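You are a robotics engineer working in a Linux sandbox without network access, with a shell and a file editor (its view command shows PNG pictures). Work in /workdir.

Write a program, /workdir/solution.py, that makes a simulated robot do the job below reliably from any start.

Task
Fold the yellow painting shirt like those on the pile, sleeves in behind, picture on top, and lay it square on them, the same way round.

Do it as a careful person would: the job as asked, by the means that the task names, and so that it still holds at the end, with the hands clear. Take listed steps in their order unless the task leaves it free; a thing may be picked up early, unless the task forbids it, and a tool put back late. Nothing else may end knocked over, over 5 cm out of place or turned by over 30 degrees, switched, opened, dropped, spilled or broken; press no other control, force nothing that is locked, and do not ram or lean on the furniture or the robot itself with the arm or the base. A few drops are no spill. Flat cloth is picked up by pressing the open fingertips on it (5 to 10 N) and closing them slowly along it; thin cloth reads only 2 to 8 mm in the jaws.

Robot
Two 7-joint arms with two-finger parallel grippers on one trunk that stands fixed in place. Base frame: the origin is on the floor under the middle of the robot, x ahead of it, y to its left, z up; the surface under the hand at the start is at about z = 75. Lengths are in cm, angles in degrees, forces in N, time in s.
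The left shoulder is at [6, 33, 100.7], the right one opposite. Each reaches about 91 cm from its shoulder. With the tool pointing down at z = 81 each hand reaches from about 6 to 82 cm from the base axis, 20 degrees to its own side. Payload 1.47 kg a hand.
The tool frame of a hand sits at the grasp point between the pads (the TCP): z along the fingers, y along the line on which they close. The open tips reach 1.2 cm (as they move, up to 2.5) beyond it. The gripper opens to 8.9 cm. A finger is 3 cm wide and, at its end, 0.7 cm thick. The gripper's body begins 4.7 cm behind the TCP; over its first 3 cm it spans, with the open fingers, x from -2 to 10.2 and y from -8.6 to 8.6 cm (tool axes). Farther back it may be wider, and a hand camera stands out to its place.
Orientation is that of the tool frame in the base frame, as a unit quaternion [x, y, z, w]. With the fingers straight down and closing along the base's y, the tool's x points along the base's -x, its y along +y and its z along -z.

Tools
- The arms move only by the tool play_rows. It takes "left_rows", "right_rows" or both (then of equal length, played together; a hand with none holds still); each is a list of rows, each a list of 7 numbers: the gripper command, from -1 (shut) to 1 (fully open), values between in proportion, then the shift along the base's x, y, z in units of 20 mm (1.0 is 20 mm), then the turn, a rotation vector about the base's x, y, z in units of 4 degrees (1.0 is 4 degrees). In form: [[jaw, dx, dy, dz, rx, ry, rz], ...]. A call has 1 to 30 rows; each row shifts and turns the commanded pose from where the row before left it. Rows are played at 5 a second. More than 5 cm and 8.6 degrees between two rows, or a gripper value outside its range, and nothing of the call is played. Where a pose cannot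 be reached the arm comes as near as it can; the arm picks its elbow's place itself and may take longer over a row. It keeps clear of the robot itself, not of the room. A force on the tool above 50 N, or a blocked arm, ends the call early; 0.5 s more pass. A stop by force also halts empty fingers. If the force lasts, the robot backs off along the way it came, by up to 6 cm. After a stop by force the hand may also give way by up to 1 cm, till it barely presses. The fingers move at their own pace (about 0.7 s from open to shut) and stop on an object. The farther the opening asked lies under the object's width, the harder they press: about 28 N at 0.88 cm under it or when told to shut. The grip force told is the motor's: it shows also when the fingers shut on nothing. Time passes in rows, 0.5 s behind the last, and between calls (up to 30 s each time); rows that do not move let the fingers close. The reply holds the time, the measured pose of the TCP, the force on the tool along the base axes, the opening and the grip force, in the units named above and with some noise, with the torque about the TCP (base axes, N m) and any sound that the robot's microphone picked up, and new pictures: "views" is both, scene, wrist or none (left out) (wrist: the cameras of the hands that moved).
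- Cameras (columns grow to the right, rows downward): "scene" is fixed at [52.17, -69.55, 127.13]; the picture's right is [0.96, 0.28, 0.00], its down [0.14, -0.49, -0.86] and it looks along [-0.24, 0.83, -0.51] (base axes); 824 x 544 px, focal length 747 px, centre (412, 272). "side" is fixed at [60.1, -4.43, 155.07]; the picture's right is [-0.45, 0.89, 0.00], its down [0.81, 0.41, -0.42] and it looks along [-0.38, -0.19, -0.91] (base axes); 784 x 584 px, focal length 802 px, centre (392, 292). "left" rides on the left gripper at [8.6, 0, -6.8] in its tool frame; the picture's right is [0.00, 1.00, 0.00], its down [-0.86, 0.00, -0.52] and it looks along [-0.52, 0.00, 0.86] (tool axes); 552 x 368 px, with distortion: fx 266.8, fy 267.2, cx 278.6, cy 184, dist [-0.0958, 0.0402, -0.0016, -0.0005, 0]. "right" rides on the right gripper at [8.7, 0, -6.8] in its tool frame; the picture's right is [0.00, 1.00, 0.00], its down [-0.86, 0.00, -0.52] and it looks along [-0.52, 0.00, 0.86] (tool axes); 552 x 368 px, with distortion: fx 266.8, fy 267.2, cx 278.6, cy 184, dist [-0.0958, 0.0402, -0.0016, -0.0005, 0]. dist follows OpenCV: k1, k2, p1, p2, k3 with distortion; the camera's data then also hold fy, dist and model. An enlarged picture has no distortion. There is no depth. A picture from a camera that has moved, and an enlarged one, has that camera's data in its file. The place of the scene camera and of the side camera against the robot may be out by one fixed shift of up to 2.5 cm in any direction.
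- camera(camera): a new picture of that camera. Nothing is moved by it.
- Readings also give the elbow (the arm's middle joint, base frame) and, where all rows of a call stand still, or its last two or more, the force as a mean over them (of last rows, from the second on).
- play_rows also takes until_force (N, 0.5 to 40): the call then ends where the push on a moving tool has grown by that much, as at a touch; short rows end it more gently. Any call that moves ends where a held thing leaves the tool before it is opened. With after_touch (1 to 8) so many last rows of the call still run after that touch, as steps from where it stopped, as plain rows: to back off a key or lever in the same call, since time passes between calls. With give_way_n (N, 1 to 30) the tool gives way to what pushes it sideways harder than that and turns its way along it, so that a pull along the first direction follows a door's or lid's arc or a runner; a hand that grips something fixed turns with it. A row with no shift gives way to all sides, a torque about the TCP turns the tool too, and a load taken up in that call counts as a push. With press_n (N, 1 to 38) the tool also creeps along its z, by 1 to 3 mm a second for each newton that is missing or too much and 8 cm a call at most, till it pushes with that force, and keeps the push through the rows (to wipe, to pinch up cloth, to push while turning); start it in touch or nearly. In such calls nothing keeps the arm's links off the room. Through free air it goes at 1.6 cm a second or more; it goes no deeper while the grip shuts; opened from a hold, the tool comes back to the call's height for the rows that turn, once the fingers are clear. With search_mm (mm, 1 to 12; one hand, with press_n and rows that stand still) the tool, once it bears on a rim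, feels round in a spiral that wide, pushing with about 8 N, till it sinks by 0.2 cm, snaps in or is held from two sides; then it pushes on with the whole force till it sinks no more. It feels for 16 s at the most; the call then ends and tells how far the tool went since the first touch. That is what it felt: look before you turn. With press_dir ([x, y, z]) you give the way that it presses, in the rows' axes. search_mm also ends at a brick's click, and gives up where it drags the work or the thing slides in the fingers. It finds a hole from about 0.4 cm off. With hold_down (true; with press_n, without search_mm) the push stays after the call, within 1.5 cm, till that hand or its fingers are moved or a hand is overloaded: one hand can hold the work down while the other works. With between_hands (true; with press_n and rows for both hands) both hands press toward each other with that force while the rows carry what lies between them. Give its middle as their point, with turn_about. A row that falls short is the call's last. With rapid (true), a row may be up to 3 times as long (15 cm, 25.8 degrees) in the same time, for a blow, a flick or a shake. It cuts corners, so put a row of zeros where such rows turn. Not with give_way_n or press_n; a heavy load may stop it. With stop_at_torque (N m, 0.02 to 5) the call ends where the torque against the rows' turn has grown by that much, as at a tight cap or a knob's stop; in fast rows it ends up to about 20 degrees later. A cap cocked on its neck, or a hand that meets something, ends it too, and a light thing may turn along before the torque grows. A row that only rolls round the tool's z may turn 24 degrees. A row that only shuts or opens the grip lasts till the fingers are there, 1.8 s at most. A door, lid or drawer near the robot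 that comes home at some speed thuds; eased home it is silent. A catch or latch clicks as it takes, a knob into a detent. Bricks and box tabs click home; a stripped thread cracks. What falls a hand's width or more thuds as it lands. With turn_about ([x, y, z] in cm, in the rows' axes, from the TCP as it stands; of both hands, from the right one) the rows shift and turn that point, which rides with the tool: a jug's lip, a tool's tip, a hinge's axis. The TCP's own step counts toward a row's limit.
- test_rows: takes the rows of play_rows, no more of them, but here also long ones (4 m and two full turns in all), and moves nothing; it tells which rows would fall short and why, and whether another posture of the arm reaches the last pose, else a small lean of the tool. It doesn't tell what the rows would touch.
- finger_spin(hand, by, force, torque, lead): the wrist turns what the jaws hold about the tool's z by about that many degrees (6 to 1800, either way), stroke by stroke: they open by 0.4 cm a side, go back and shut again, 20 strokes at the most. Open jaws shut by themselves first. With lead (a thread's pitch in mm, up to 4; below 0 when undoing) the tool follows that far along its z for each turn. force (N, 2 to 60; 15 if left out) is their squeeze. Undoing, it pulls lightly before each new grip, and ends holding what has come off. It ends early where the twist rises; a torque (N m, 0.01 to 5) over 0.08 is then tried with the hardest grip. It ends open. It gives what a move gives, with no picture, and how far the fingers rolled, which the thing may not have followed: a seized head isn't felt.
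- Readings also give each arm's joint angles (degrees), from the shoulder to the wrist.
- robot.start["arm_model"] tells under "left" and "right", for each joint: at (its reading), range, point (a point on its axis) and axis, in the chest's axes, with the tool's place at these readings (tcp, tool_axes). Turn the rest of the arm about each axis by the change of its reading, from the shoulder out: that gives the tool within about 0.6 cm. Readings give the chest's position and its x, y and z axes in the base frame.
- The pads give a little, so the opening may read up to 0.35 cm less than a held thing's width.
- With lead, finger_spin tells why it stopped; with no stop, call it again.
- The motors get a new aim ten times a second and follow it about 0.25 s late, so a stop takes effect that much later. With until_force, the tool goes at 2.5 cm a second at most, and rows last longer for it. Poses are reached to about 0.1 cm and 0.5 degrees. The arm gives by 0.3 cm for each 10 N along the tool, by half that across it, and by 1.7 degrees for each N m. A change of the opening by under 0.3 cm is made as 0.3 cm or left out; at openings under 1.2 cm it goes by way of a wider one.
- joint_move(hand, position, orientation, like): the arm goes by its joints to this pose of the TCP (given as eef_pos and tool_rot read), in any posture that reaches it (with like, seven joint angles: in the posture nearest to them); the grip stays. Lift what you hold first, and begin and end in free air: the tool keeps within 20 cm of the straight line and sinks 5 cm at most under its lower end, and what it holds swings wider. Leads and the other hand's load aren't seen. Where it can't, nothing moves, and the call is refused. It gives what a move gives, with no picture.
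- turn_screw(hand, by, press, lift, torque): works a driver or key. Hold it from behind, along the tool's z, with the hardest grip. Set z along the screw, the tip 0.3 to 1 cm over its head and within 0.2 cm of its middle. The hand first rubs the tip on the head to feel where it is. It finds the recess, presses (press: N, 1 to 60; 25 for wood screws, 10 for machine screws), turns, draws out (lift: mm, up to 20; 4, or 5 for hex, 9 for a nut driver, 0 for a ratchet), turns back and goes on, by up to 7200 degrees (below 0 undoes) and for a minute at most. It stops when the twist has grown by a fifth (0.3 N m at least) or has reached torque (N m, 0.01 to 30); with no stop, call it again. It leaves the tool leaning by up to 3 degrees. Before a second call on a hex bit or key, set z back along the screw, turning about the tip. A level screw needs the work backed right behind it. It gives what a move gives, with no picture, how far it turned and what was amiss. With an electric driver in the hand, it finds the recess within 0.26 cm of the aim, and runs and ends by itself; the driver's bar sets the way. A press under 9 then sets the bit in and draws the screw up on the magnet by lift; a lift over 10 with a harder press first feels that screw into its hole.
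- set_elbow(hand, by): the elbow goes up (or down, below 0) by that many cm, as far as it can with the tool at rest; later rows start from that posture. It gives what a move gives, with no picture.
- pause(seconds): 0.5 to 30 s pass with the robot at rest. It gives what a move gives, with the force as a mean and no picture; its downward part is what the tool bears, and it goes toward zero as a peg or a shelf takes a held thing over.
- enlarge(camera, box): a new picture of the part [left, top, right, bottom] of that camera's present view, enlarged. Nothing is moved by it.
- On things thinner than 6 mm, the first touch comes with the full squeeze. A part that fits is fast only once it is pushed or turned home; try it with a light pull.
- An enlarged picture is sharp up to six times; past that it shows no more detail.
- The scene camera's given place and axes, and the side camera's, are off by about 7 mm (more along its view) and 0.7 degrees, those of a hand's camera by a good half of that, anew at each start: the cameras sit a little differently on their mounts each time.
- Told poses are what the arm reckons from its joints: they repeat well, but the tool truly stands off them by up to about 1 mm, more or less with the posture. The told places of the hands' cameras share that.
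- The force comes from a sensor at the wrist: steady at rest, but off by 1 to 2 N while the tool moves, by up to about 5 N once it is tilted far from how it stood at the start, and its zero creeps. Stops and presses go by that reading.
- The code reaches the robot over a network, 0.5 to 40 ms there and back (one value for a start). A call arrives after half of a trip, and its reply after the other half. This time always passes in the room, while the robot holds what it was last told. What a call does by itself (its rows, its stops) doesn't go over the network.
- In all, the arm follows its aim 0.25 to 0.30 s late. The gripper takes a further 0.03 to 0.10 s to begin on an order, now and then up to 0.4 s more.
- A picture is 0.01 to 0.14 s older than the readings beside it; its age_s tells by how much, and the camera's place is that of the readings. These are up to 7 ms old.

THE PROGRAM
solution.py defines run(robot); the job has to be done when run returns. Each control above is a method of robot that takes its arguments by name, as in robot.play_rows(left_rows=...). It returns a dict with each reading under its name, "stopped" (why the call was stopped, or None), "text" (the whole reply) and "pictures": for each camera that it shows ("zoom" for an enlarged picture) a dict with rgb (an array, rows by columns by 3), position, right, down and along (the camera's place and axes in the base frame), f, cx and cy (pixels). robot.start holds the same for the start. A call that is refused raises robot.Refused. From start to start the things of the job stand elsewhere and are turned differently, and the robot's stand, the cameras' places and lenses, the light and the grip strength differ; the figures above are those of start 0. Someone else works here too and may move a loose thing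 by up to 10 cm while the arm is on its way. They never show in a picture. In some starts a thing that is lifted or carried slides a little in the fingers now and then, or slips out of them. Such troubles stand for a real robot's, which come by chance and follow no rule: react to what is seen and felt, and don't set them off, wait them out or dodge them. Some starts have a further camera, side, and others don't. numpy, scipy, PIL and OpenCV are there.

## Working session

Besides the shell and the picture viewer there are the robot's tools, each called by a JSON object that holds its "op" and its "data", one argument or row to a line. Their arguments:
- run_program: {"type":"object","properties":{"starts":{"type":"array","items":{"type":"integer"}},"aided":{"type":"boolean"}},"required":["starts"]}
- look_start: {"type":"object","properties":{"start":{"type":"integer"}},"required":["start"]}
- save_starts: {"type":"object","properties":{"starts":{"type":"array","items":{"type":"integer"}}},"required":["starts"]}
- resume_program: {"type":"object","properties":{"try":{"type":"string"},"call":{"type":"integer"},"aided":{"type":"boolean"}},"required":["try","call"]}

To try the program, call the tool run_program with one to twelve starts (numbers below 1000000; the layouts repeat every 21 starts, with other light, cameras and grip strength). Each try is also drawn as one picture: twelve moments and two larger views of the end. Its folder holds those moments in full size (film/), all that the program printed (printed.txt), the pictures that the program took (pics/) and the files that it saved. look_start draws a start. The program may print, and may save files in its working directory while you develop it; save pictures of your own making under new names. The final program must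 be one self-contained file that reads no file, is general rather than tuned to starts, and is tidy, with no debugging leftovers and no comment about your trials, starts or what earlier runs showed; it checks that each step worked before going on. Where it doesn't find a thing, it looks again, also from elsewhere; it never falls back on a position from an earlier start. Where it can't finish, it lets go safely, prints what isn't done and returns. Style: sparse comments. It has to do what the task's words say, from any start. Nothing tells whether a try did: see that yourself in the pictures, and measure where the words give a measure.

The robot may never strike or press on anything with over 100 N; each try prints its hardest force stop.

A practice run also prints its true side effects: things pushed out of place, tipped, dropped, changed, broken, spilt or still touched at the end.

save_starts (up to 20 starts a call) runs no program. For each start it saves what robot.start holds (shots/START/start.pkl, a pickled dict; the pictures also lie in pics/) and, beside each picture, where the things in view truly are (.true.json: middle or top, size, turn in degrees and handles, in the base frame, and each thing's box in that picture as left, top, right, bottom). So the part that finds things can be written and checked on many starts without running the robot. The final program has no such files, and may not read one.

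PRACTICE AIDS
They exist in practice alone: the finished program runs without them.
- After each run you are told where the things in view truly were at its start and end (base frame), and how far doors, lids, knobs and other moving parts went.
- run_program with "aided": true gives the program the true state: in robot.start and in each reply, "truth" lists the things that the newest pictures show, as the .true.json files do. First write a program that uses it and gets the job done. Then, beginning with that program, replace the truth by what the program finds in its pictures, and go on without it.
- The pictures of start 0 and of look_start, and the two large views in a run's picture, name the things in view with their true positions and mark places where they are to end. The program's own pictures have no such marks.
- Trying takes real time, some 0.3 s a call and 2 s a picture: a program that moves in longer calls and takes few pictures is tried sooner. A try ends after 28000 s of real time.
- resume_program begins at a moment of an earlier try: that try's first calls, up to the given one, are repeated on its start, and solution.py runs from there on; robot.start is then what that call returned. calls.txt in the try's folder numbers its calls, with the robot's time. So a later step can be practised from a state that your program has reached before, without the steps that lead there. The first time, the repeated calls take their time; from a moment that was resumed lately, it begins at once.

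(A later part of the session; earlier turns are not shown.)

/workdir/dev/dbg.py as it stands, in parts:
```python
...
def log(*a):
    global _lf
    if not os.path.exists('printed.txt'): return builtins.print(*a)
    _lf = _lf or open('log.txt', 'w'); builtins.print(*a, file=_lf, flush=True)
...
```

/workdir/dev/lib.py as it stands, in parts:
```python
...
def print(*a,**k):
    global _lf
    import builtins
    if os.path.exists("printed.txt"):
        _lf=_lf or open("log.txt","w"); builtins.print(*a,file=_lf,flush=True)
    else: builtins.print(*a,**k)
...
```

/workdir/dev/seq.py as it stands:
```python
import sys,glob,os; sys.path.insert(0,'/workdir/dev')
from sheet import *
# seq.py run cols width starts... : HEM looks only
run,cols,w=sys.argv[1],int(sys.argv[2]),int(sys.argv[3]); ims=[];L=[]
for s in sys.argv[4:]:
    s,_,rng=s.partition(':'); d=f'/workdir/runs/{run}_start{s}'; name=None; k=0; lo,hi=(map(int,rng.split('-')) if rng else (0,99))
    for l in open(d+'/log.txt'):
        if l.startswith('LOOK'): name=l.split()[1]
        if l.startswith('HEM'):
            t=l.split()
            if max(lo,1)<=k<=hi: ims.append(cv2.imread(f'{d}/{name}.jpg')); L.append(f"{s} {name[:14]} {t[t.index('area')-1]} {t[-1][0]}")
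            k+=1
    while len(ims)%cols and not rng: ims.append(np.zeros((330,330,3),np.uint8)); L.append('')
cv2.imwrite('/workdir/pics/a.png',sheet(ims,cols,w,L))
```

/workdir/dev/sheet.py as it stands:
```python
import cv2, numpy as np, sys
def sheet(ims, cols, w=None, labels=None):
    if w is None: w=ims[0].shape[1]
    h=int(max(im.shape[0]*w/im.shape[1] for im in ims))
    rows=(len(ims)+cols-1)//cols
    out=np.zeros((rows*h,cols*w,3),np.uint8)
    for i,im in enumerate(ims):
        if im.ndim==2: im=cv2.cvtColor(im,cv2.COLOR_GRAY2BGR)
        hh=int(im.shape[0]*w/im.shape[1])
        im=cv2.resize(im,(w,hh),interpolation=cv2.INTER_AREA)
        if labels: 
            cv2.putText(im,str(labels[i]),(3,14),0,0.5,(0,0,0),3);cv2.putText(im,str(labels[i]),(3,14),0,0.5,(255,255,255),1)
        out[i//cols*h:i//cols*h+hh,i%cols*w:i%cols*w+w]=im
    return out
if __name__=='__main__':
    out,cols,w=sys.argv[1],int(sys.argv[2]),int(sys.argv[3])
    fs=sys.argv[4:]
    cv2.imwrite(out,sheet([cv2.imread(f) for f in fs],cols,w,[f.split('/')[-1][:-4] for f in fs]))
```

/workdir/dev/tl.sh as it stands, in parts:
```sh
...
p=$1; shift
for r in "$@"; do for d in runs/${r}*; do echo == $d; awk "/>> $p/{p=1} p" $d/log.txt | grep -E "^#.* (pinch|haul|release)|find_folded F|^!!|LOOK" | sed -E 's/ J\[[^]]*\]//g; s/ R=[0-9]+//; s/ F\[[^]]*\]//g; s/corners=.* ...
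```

View /workdir/pics/a.png

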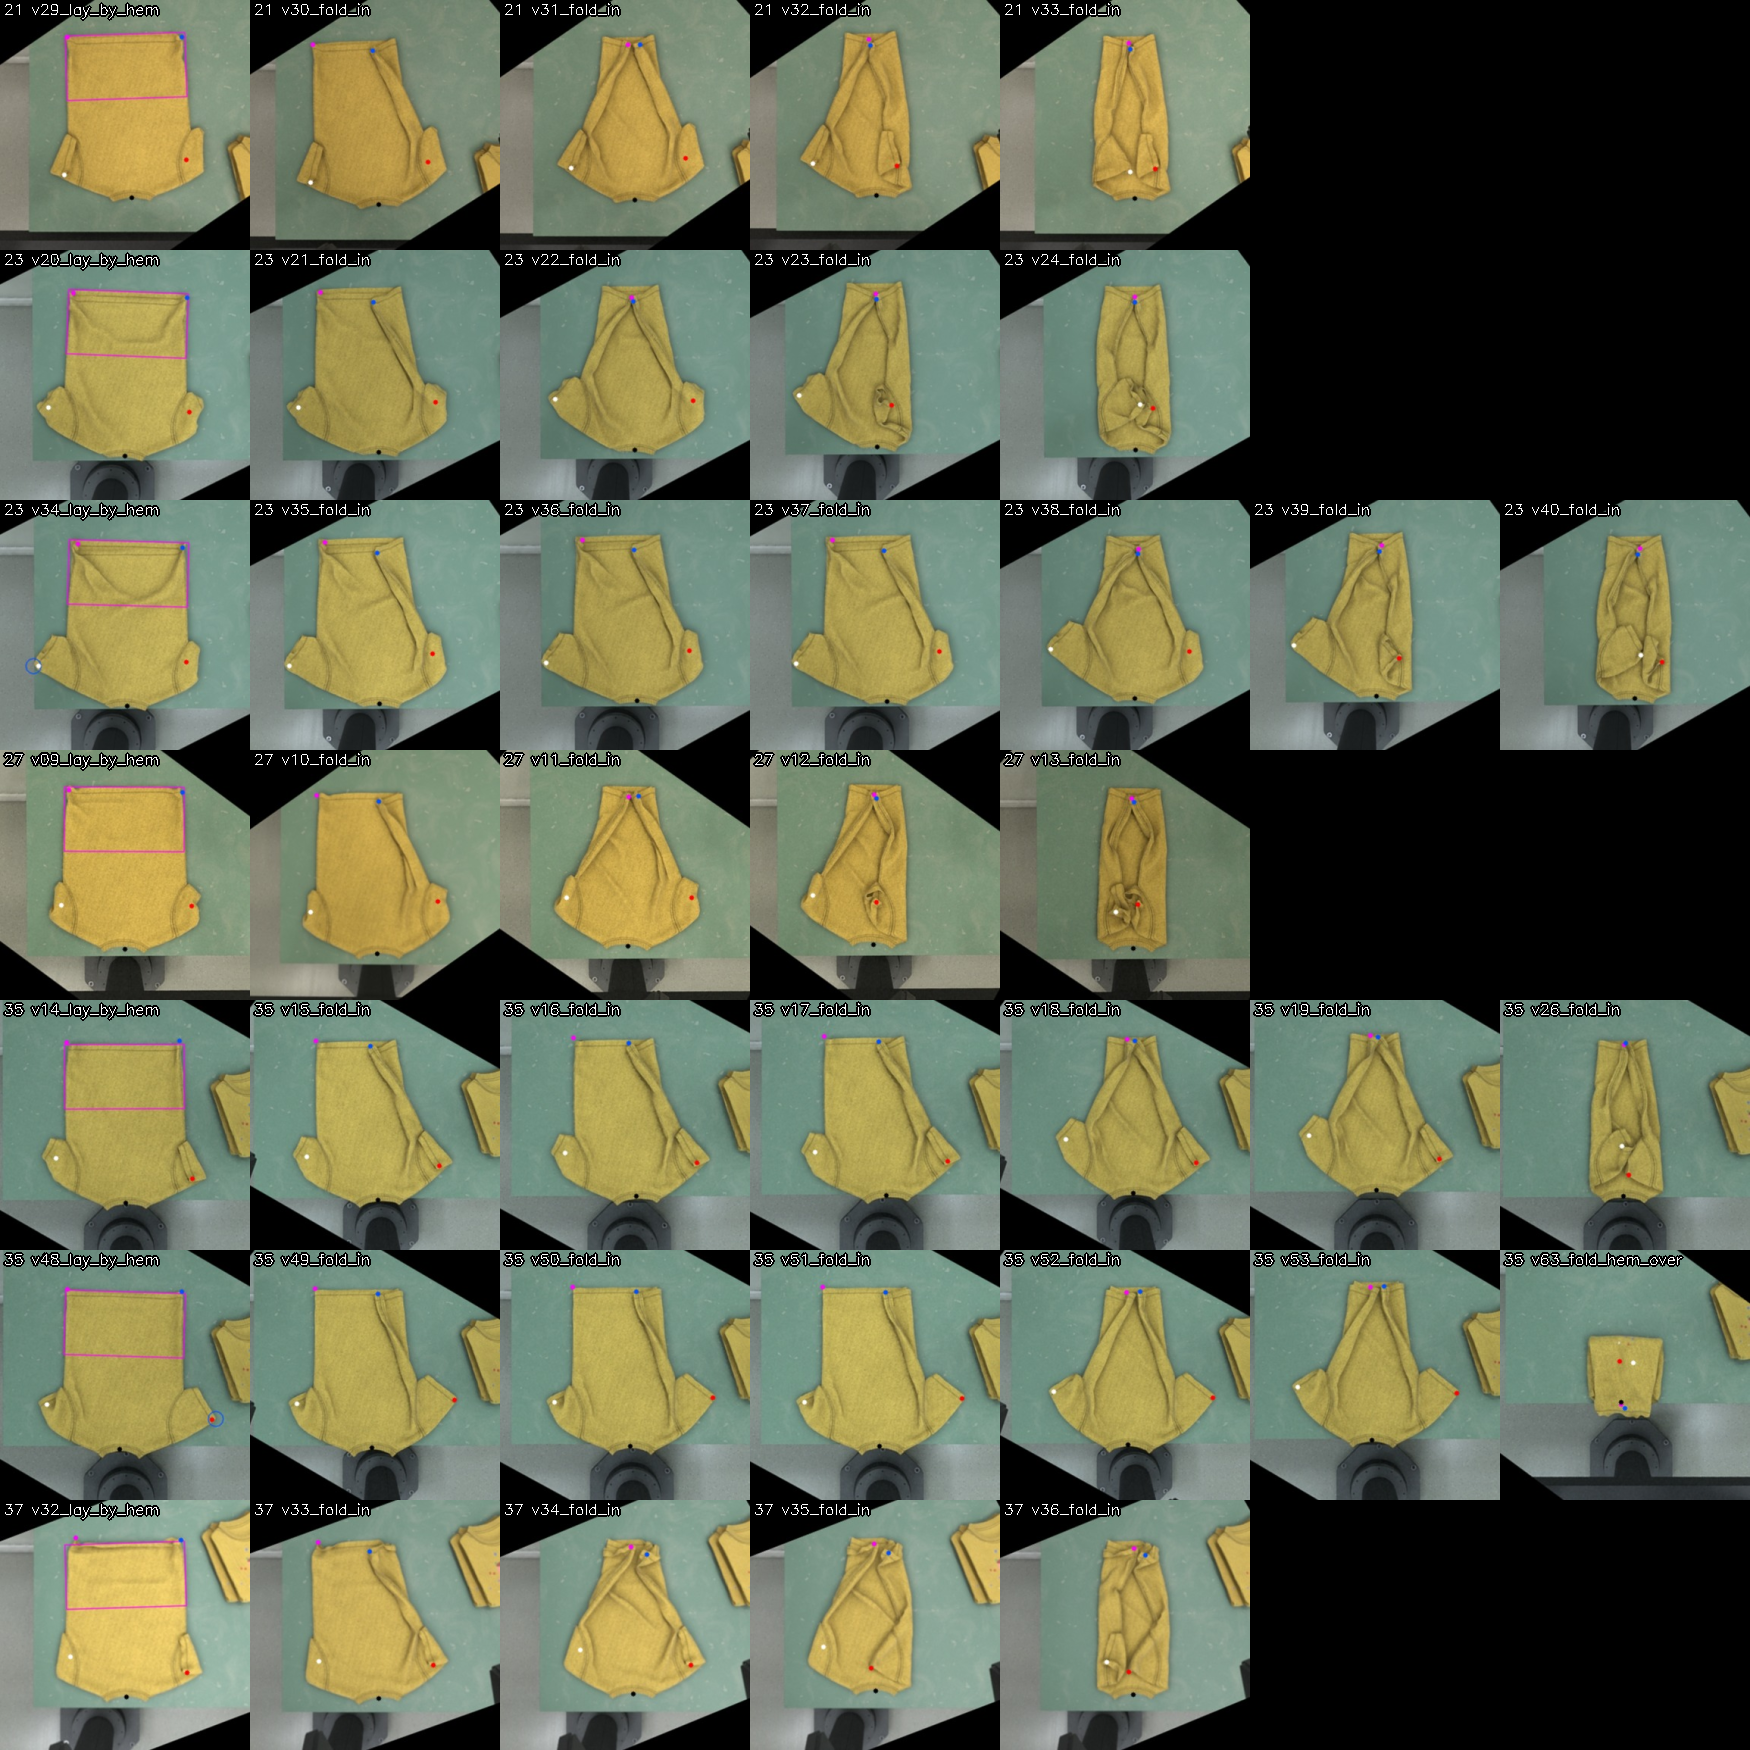

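```bash
cd /workdir; for s in 33 41 21; do grep -A1 "^HEM F" runs/048_start$s/log.txt | grep -v "^--" | paste - - | sed -E 's/,\[0. 0.\]\)//; s/area [0-9]+ //' | tail -7 | cut -c1-160; done; python3 dev/seq.py 048 7 260 33:9-15 41:10-16; python3 - <<'P'
import re,glob,numpy as np
J=[];n=0
for f in glob.glob('/workdir/runs/048*/log.txt'):
    last={}
    for l in open(f):
        if not l.startswith('#'): continue
        n+='_straighten' in l
        for h,j in re.findall(r'\|(l|r) .*?J\[(.*?)\]',l):
            j=list(map(int,j.split(',')))
            if ' fly ' in l and h in last: J.append(last[h])
            last[h]=j
J=np.abs(J); print(len(J),n,[(t,int((J[:,2]>t).sum()),int((J[:,4]>t).sum())) for t in (30,40,50,60,70,85)])
P
```

```text
HEM F([50.2 12. ],-89 H pink 0 flat False	    ((15.8,15.7,15.6,15.3,15.1,17.9,37.1,35.5),(15.4,15.5,15.4,15.5,15.1,17.9,38.9,35.2))
HEM F([ 74.4 -12.8],180 H pink 0 flat False	    ((14.9,14.7,14.9,15.1,11.7,19.1,42.3,39.7),(14.7,15.3,15.5,15.5,15.5,18.9,41.8,38.6))
HEM F([ 73.1 -12.5],185 H pink 0 flat False	    ((15.6,15.2,14.9,14.5,10.4,17.6,42.8,39.9),(14.8,15.4,15.7,15.9,16.1,21.3,42.2,39.9))
HEM F([ 73.7 -12.4],182 H pink 0 flat False	    ((15.8,15.7,15.1,15.0,11.6,18.8,43.2,40.4),(15.0,15.4,15.7,16.0,16.2,20.4,42.6,40.3))
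HEM F([ 73.9 -12.6],181 H pink 0 flat False	    ((15.7,15.7,15.4,15.4,11.9,19.1,43.2,40.5),(14.9,15.5,15.8,16.1,16.1,19.9,42.7,40.2))
HEM F([ 73.5 -12.7],182 H pink 0 flat False	    ((15.9,15.7,15.2,14.8,11.2,19.0,43.2,40.4),(14.9,15.3,15.7,16.1,16.2,21.1,42.6,40.2))
HEM F([ 73.4 -12.6],183 H pink 0 flat False	    ((15.8,15.8,15.2,14.8,11.4,19.2,43.3,40.4),(15.1,15.3,15.7,16.0,16.2,21.1,42.7,40.5))
HEM F([47.8  4.4],89 H pink 47 flat False	    ((15.9,15.1,15.4,15.2,14.7,17.4,37.8,35.5),(15.6,15.5,15.4,15.4,15.3,18.4,38.3,35.7))
HEM F([71.4 15.2],181 H pink 0 flat False	    ((15.9,15.9,16.0,16.1,16.1,24.7,40.6,38.4),(15.7,15.6,15.8,15.9,15.8,19.8,40.8,38.3))
HEM F([69.2 13.4],178 H pink 0 flat False	    ((14.3,15.2,16.2,16.9,17.8,21.1,39.6,39.7),(15.7,15.4,15.3,15.0,14.7,18.9,40.4,38.4))
HEM F([70.5 14.8],183 H pink 0 flat False	    ((14.8,15.5,15.7,15.9,16.4,19.3,41.9,40.1),(15.0,15.2,15.2,15.3,15.3,20.2,42.5,40.0))
HEM F([70.1 14.3],178 H pink 0 flat False	    ((14.6,15.6,15.9,16.2,16.5,19.8,42.1,40.4),(15.6,15.5,15.4,15.5,15.5,19.0,42.8,40.2))
HEM F([70.5 15. ],181 H pink 0 flat False	    ((15.1,15.7,16.0,15.9,16.2,19.1,42.7,40.7),(15.5,15.4,15.6,15.7,16.0,20.1,42.9,40.6))
HEM F([70.2 14.8],179 H pink 0 flat True	    ((15.2,15.7,15.7,16.0,16.2,20.1,42.8,40.7),(15.6,15.5,15.7,15.6,16.0,20.3,43.1,40.8))
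HEM F([70.7 -4. ],184 H pink 0 flat True	    ((15.8,15.8,15.7,15.8,15.9,20.6,43.9,42.0),(15.8,15.7,15.6,15.5,15.4,21.3,43.9,41.3))
HEM F([70.8 -5. ],180 H pink 0 flat True	    ((15.0,15.6,15.5,15.9,16.1,20.2,43.9,41.7),(15.0,15.4,15.7,15.9,15.9,24.0,43.7,41.5))
HEM F([35.  -5.6],4 H pink 0 flat False	    ((16.2,16.2,16.2,16.2,15.9,20.6,27.4,30.4),(15.9,16.2,16.3,16.1,16.0,23.4,28.2,29.5))
HEM F([48.4 13.5],-89 H pink 0 flat False	    ((15.4,15.2,15.3,15.1,14.6,18.1,42.2,38.7),(15.6,15.2,15.3,15.1,14.8,17.1,41.1,38.9))
HEM F([70.9 -4.2],179 H pink 0 flat False	    ((15.4,15.4,15.7,15.7,16.0,19.9,44.0,41.7),(15.0,15.2,15.5,15.7,15.4,20.3,44.0,41.5))
HEM F([71.5 -4.1],182 H pink 0 flat False	    ((15.2,15.6,15.8,15.9,16.0,19.9,43.9,41.8),(15.3,15.4,15.6,15.7,15.7,20.7,43.9,41.3))
HEM F([71.5 -4.4],182 H pink 0 flat True	    ((15.1,15.4,15.8,15.9,16.2,19.8,43.7,41.7),(15.1,15.3,15.6,15.7,15.7,20.7,43.9,41.3))
1680 60 [(30, 425, 180), (40, 250, 97), (50, 105, 24), (60, 71, 13), (70, 54, 11), (85, 42, 9)]
```

View /workdir/pics/a.png

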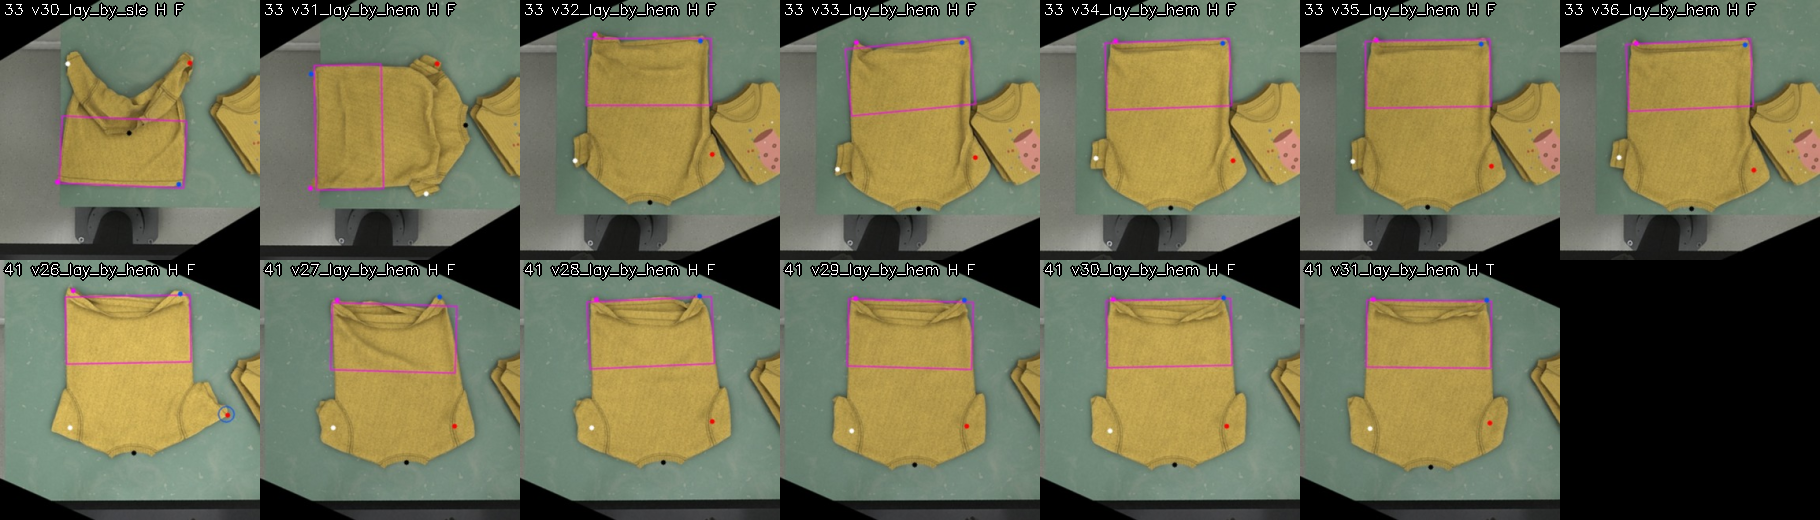

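```bash
cd /workdir; for s in 33 29 25 37; do awk '/>> make_room/{n++} n==2&&/>> spread/{exit} n==2' runs/048_start$s/log.txt | sed -E 's/ R=[0-9]+//; s/corners=.*//' | cut -c1-220; done
```

```text
>> make_room call 167 ()
>> push call 167 ((-90,13,0))
#168 fly t=362.2(+2.6,9r) |r [ 42.9 -28.9  93. ] e=0.1 F[-0.3  0.2 -0.7] w=8.88 J[29,-21,-14,146,-28,52,-91] 
#169 push t=363.4(+1.2,3r) |r [ 43. -29.  83.] e=0.0 F[ 0.   0.2 -0.5] w=8.88 J[26,-7,-15,152,-36,33,-82] 
#170 push t=366.6(+3.2,6r) |r [ 43.1 -28.9  77.5] e=0.6 F[-0.7  0.6  3.1] w=8.92 J[24,4,-15,152,-44,22,-73] STOP stopped in row 6 (right hand): the force on the tool changed by as much as was asked; the 
#171 push t=368.0(+1.4,4r) |r [ 42.9 -29.   91.4] e=0.3 F[-0.2 -0.3 -1.2] w=8.88 J[27,-20,-13,148,-28,49,-90] 
>> find_pile call 171 (0.00)
#172 fly t=370.3(+2.3,9r) |l [ 38.   45.  111.5] e=0.1 F[-0.2 -0.1 -0.1] w=2.6 J[82,-69,-44,111,-48,120,53] |r [ 45.3 -39.7 111.5] e=0.0 F[ 0.4  0.4 -1. ] w=8.83 J[-1,-32,-6,129,-5,62,4] 
LOOK v24_Ppush call 173 
#174 fly t=371.5(+1.2,2r) |l [ 37.9  45.  111.5] e=0.1 F[-0.3  0.   0.1] w=2.6 J[81,-70,-44,112,-48,120,53] |r [ 45.2 -39.7 125.4] e=0.1 F[ 0.6  0.6 -0.4] w=8.88 J[0,-25,-6,100,-4,83,3] 
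LOOK v25_Ppush call 175 
<< find_pile False F([ 50.7 -40.6],34,[22.4 18.4]) []
>> make_room call 183 ()
>> push call 183 ((-90,8,0))
#184 fly t=400.4(+2.2,7r) |r [ 46.  -18.3  93.1] e=0.1 F[ 0.  -0.6  0.5] w=8.84 J[22,-2,7,125,-19,64,-62] 
#185 push t=401.6(+1.2,3r) |r [ 45.9 -18.3  83. ] e=0.1 F[ 0.  -0.6  0.3] w=8.84 J[21,8,6,132,-24,49,-54] 
#186 push t=404.8(+3.2,6r) |r [ 46.  -18.2  77.8] e=0.8 F[ 0.  -0.3  3.4] w=8.88 J[21,15,5,132,-29,41,-49] STOP stopped in row 6 (right hand): the force on the tool changed by as much as was asked; the 
#187 push t=406.3(+1.5,4r) |r [ 45.9 -18.3  91.7] e=0.2 F[ 0.1 -0.6  0.2] w=8.84 J[21,-1,8,127,-20,62,-60] 
>> find_pile call 187 (0.00)
#188 fly t=408.2(+1.9,7r) |l [ 38.   45.  111.5] e=0.1 F[ 0.4 -0.3  0.8] w=2.56 J[62,-53,-46,114,-36,105,39] |r [ 42.7 -32.3 111.5] e=0.1 F[-0.7  0.9  0. ] w=8.84 J[2,-39,-1,134,-1,64,0] 
LOOK v26_Ppush call 189 
#190 fly t=409.5(+1.3,3r) |l [ 38.   45.  111.4] e=0.0 F[ 0.6 -0.3  0.5] w=2.56 J[62,-53,-46,114,-36,105,39] |r [ 42.7 -32.2 125.5] e=0.1 F[-0.4  0.7  0. ] w=8.84 J[2,-30,0,104,-1,84,0] 
LOOK v27_Ppush call 191 
<< find_pile False F([ 48.2 -32.1],9,[22.4 18.5]) []
>> make_room call 252 ()
>> push call 252 ((-90,10,0))
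#253 fly t=556.9(+2.3,7r) |r [ 41.5 -21.5  93. ] e=0.1 F[ 0.   0.1 -0.2] w=8.9 J[62,-14,-33,136,-27,66,-57] 
#254 push t=558.0(+1.1,3r) |r [ 41.5 -21.6  83. ] e=0.1 F[-0.1  0.1 -0.3] w=8.9 J[60,-1,-34,143,-26,46,-55] 
#255 push t=561.0(+3.0,6r) |r [ 41.6 -21.5  77.2] e=0.3 F[0.3 0.8 4.1] w=8.93 J[62,10,-37,145,-21,33,-57] 
#256 push t=564.6(+3.6,15r) |r [ 43.2 -31.4  90.8] e=0.3 F[-0.4  0.   0. ] w=8.9 J[55,-18,-41,142,-35,60,-65] 
>> find_pile call 256 (0.00)
#257 fly t=566.8(+2.2,8r) |l [ 38.   44.9 111.4] e=0.1 F[ 0.6  0.3 -0.1] w=2.56 J[46,-41,-42,116,-27,97,28] |r [ 40.6 -43.5 111.6] e=0.1 F[0.1 0.2 0.2] w=8.9 J[21,-45,-24,133,-25,70,22] 
LOOK v35_Ppush call 258 
#259 fly t=567.8(+1.0,2r) |l [ 38.   45.  111.4] e=0.0 F[0.4 0.  0. ] w=2.56 J[46,-42,-42,116,-27,96,28] |r [ 40.7 -43.6 125.4] e=0.1 F[ 0.3  0.5 -0.3] w=8.9 J[24,-36,-22,104,-20,88,17] 
LOOK v36_Ppush call 260 
<< find_pile False F([ 45.9 -45.2],10,[22.8 18.7]) []
>> make_room call 152 ()
>> push call 152 ((-90,26,-32))
#153 fly t=332.1(+3.2,8r) |r [ 56.2 -11.3  93.1] e=0.2 F[0.1 0.4 0. ] w=8.88 J[8,16,25,105,-29,62,-80] 
#154 push t=333.4(+1.3,3r) |r [ 56.2 -11.2  83.1] e=0.1 F[0.3 0.  0.7] w=8.88 J[10,25,22,110,-36,50,-72] 
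#155 push t=336.4(+3.0,7r) |r [ 56.2 -11.2  77.2] e=0.2 F[0.5 0.4 2.5] w=8.88 J[10,32,21,110,-42,45,-67] 
#156 push t=341.7(+5.3,24r) |r [ 71.9 -32.7  90.8] e=0.2 F[ 0.3  0.6 -0.4] w=8.88 J[-2,42,13,68,-28,73,-77] 
>> find_pile call 156 (0.00)
#157 fly t=343.7(+2.0,7r) |l [ 38.   45.1 111.4] e=0.1 F[-0.2  1.1  0.1] w=2.6 J[33,-35,-37,116,-20,93,21] |r [ 67.4 -45.5 111.5] e=0.1 F[0.8 0.6 0.1] w=8.88 J[-12,13,1,84,0,62,1] 
LOOK v21_Ppush call 158 
#159 fly t=345.5(+1.8,2r) |l [ 38.   45.  111.5] e=0.1 F[-0.3  0.6  0.5] w=2.6 J[33,-35,-36,117,-20,92,21] |r [ 65.7 -45.1 125.4] e=0.1 F[ 0.4  0.6 -0.1] w=8.88 J[-12,18,1,55,0,84,0] 
LOOK v22_Ppush call 160 
<< find_pile False F([ 72.8 -46.6],4,[22.  18.3]) []
```

```bash
cd /workdir; python3 - <<'P'
import re,glob,numpy as np
for f in sorted(glob.glob('/workdir/runs/048*/log.txt')):
    last={}; out=[]
    for l in open(f):
        if not l.startswith('#'): continue
        for h,j in re.findall(r'\|(l|r) .*?J\[(.*?)\]',l):
            j=list(map(int,j.split(',')))
            if h in last and abs(j[2])>85 and abs(last[h][2])<=85: out.append(f"{l.split()[1][:4]}{h}:{last[h][0]},{last[h][2]}>{j[2]}")
            last[h]=j
    print(f[-11:-8],' '.join(out))
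P
grep -E "^#(24[0-9]|25[0-6]) " runs/048_start37/log.txt | sed -E 's/ R=[0-9]+//; s/ F\[[^]]*\]//g; s/ e=[0-9.]+//g; s/ w=[0-9.]+//g; s/ t=[^ ]*//' | cut -c1-150
```

```text
t21 feelr:36,-72>-96 haulr:60,-20>-88 flyr:40,-35>-87 haulr:50,-2>-88 flyl:71,-46>-92 pincl:-47,82>94 pincl:-30,72>112 pincr:-52,80>109 pincl:-46,78>90 haull:-20,36>135 flyr:-42,50>126
t22 flyr:-18,1>94 pincr:-44,77>92 pincr:-49,80>95 flyr:7,52>132 pincl:-35,75>97 flyr:-17,1>95
t23 flyr:-46,46>107 haull:-42,48>126 pincr:-75,80>96 flyl:-41,15>100 haull:-34,51>131
t24 haulr:23,57>98 haulr:-34,66>133 haulr:-40,66>129 haulr:-43,66>127 flyr:-38,13>120 flyr:-63,30>138 reler:-22,78>96 flyl:-52,42>98 flyr:-11,34>103
t25 pincr:-59,80>96 flyl:-54,24>100 flyl:-61,29>106 pincr:-62,74>88 flyl:-62,29>109 flyr:40,-45>-116 haulr:61,-14>-104 haulr:53,-8>-98
t27 haulr:61,-17>-99 haulr:64,-21>-100 flyl:-17,-2>104 patr:-53,63>89 flyr:-20,0>95
t29 haulr:52,-8>-87 flyr:28,-39>-123 patr:-8,7>87 flyr:-10,7>104 haull:96,-28>-127 haull:-36,28>130 pincl:-38,75>90 pincl:-45,76>91
t31 haulr:26,48>100 haulr:-34,55>132 flyl:-60,28>109 patr:-8,20>122 flyr:-5,11>-98 haulr:-40,53>128 flyr:-41,15>119
t33 haull:-24,47>134 pincr:-63,77>101 flyl:-34,10>110 haulr:-44,22>132 relel:-32,77>101 flyr:8,-11>102 haulr:34,14>-88 pincl:-42,84>114 pincl:-44,80>96 flyl:-60,28>134
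t35 haull:51,-15>-112 haulr:16,58>96
t37 flyr:-40,33>97 flyl:-25,76>144 flyr:-56,72>112 flyr:-20,0>96 reler:-38,34>87 flyl:49,-44>-109
t41 pincl:-75,83>95 haull:-67,24>113 flyr:6,-15>-94 feelr:88,-74>-91 pincr:90,-77>-91 reler:103,-71>-114 pincl:97,-76>-88 haull:76,-24>-110 pincl:-35,79>116
#240 fly |l [ 38.   45.  111.4] J[42,-40,-41,116,-25,95,26] |r [ 52.1 -14.  123.5] J[9,-8,12,89,2,77,-1] 
#242 fly |l [ 38.   45.1 111.5] J[42,-39,-41,116,-25,95,26] |r [ 47.8 -32.5  84.4] J[-1,2,1,138,0,41,0] 
#243 pinch |r [ 47.9 -32.4  78.1] J[0,10,1,140,-1,30,1] 
#244 pinch |r [ 48.  -30.1  77.8] J[1,11,2,140,0,29,4] 
#245 haul |r [ 45.3 -15.7  78.8] J[13,11,11,137,-4,32,26] 
#246 release |r [ 45.2 -12.4  88.4] J[15,1,13,130,0,49,27] 
#247 fly |l [ 38.   45.  111.5] J[42,-39,-41,116,-25,96,26] |r [ 51.5 -15.7 123.4] J[13,-10,7,91,2,78,-1] 
#249 fly |l [47.1  3.6 84.5] J[65,18,-31,118,13,47,26] |r [ 38.  -44.9 111.6] J[-5,-26,-11,117,-5,89,5] 
#250 pinch |l [47.   3.5 78. ] J[64,26,-29,120,20,38,22] 
#251 pinch |l [47.3  1.  77.8] J[64,29,-27,116,21,40,24] 
#252 haul |l [ 44.9 -10.1  79.5] J[68,36,-24,100,18,48,36] 
#253 release |l [ 44.8 -13.4  89.1] J[71,32,-26,89,16,63,40] 
#254 fly |l [ 38.1  45.  111.5] J[49,-43,-44,115,-28,98,30] |r [ 52.1 -14.3 123.5] J[13,-8,8,89,2,77,-1] 
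#256 fly |l [77.9 -6.5 84.8] J[175,-83,-109,54,-58,37,-22] |r [ 78.  -19.6  84.6] J[11,55,-6,56,14,60,107] 
```

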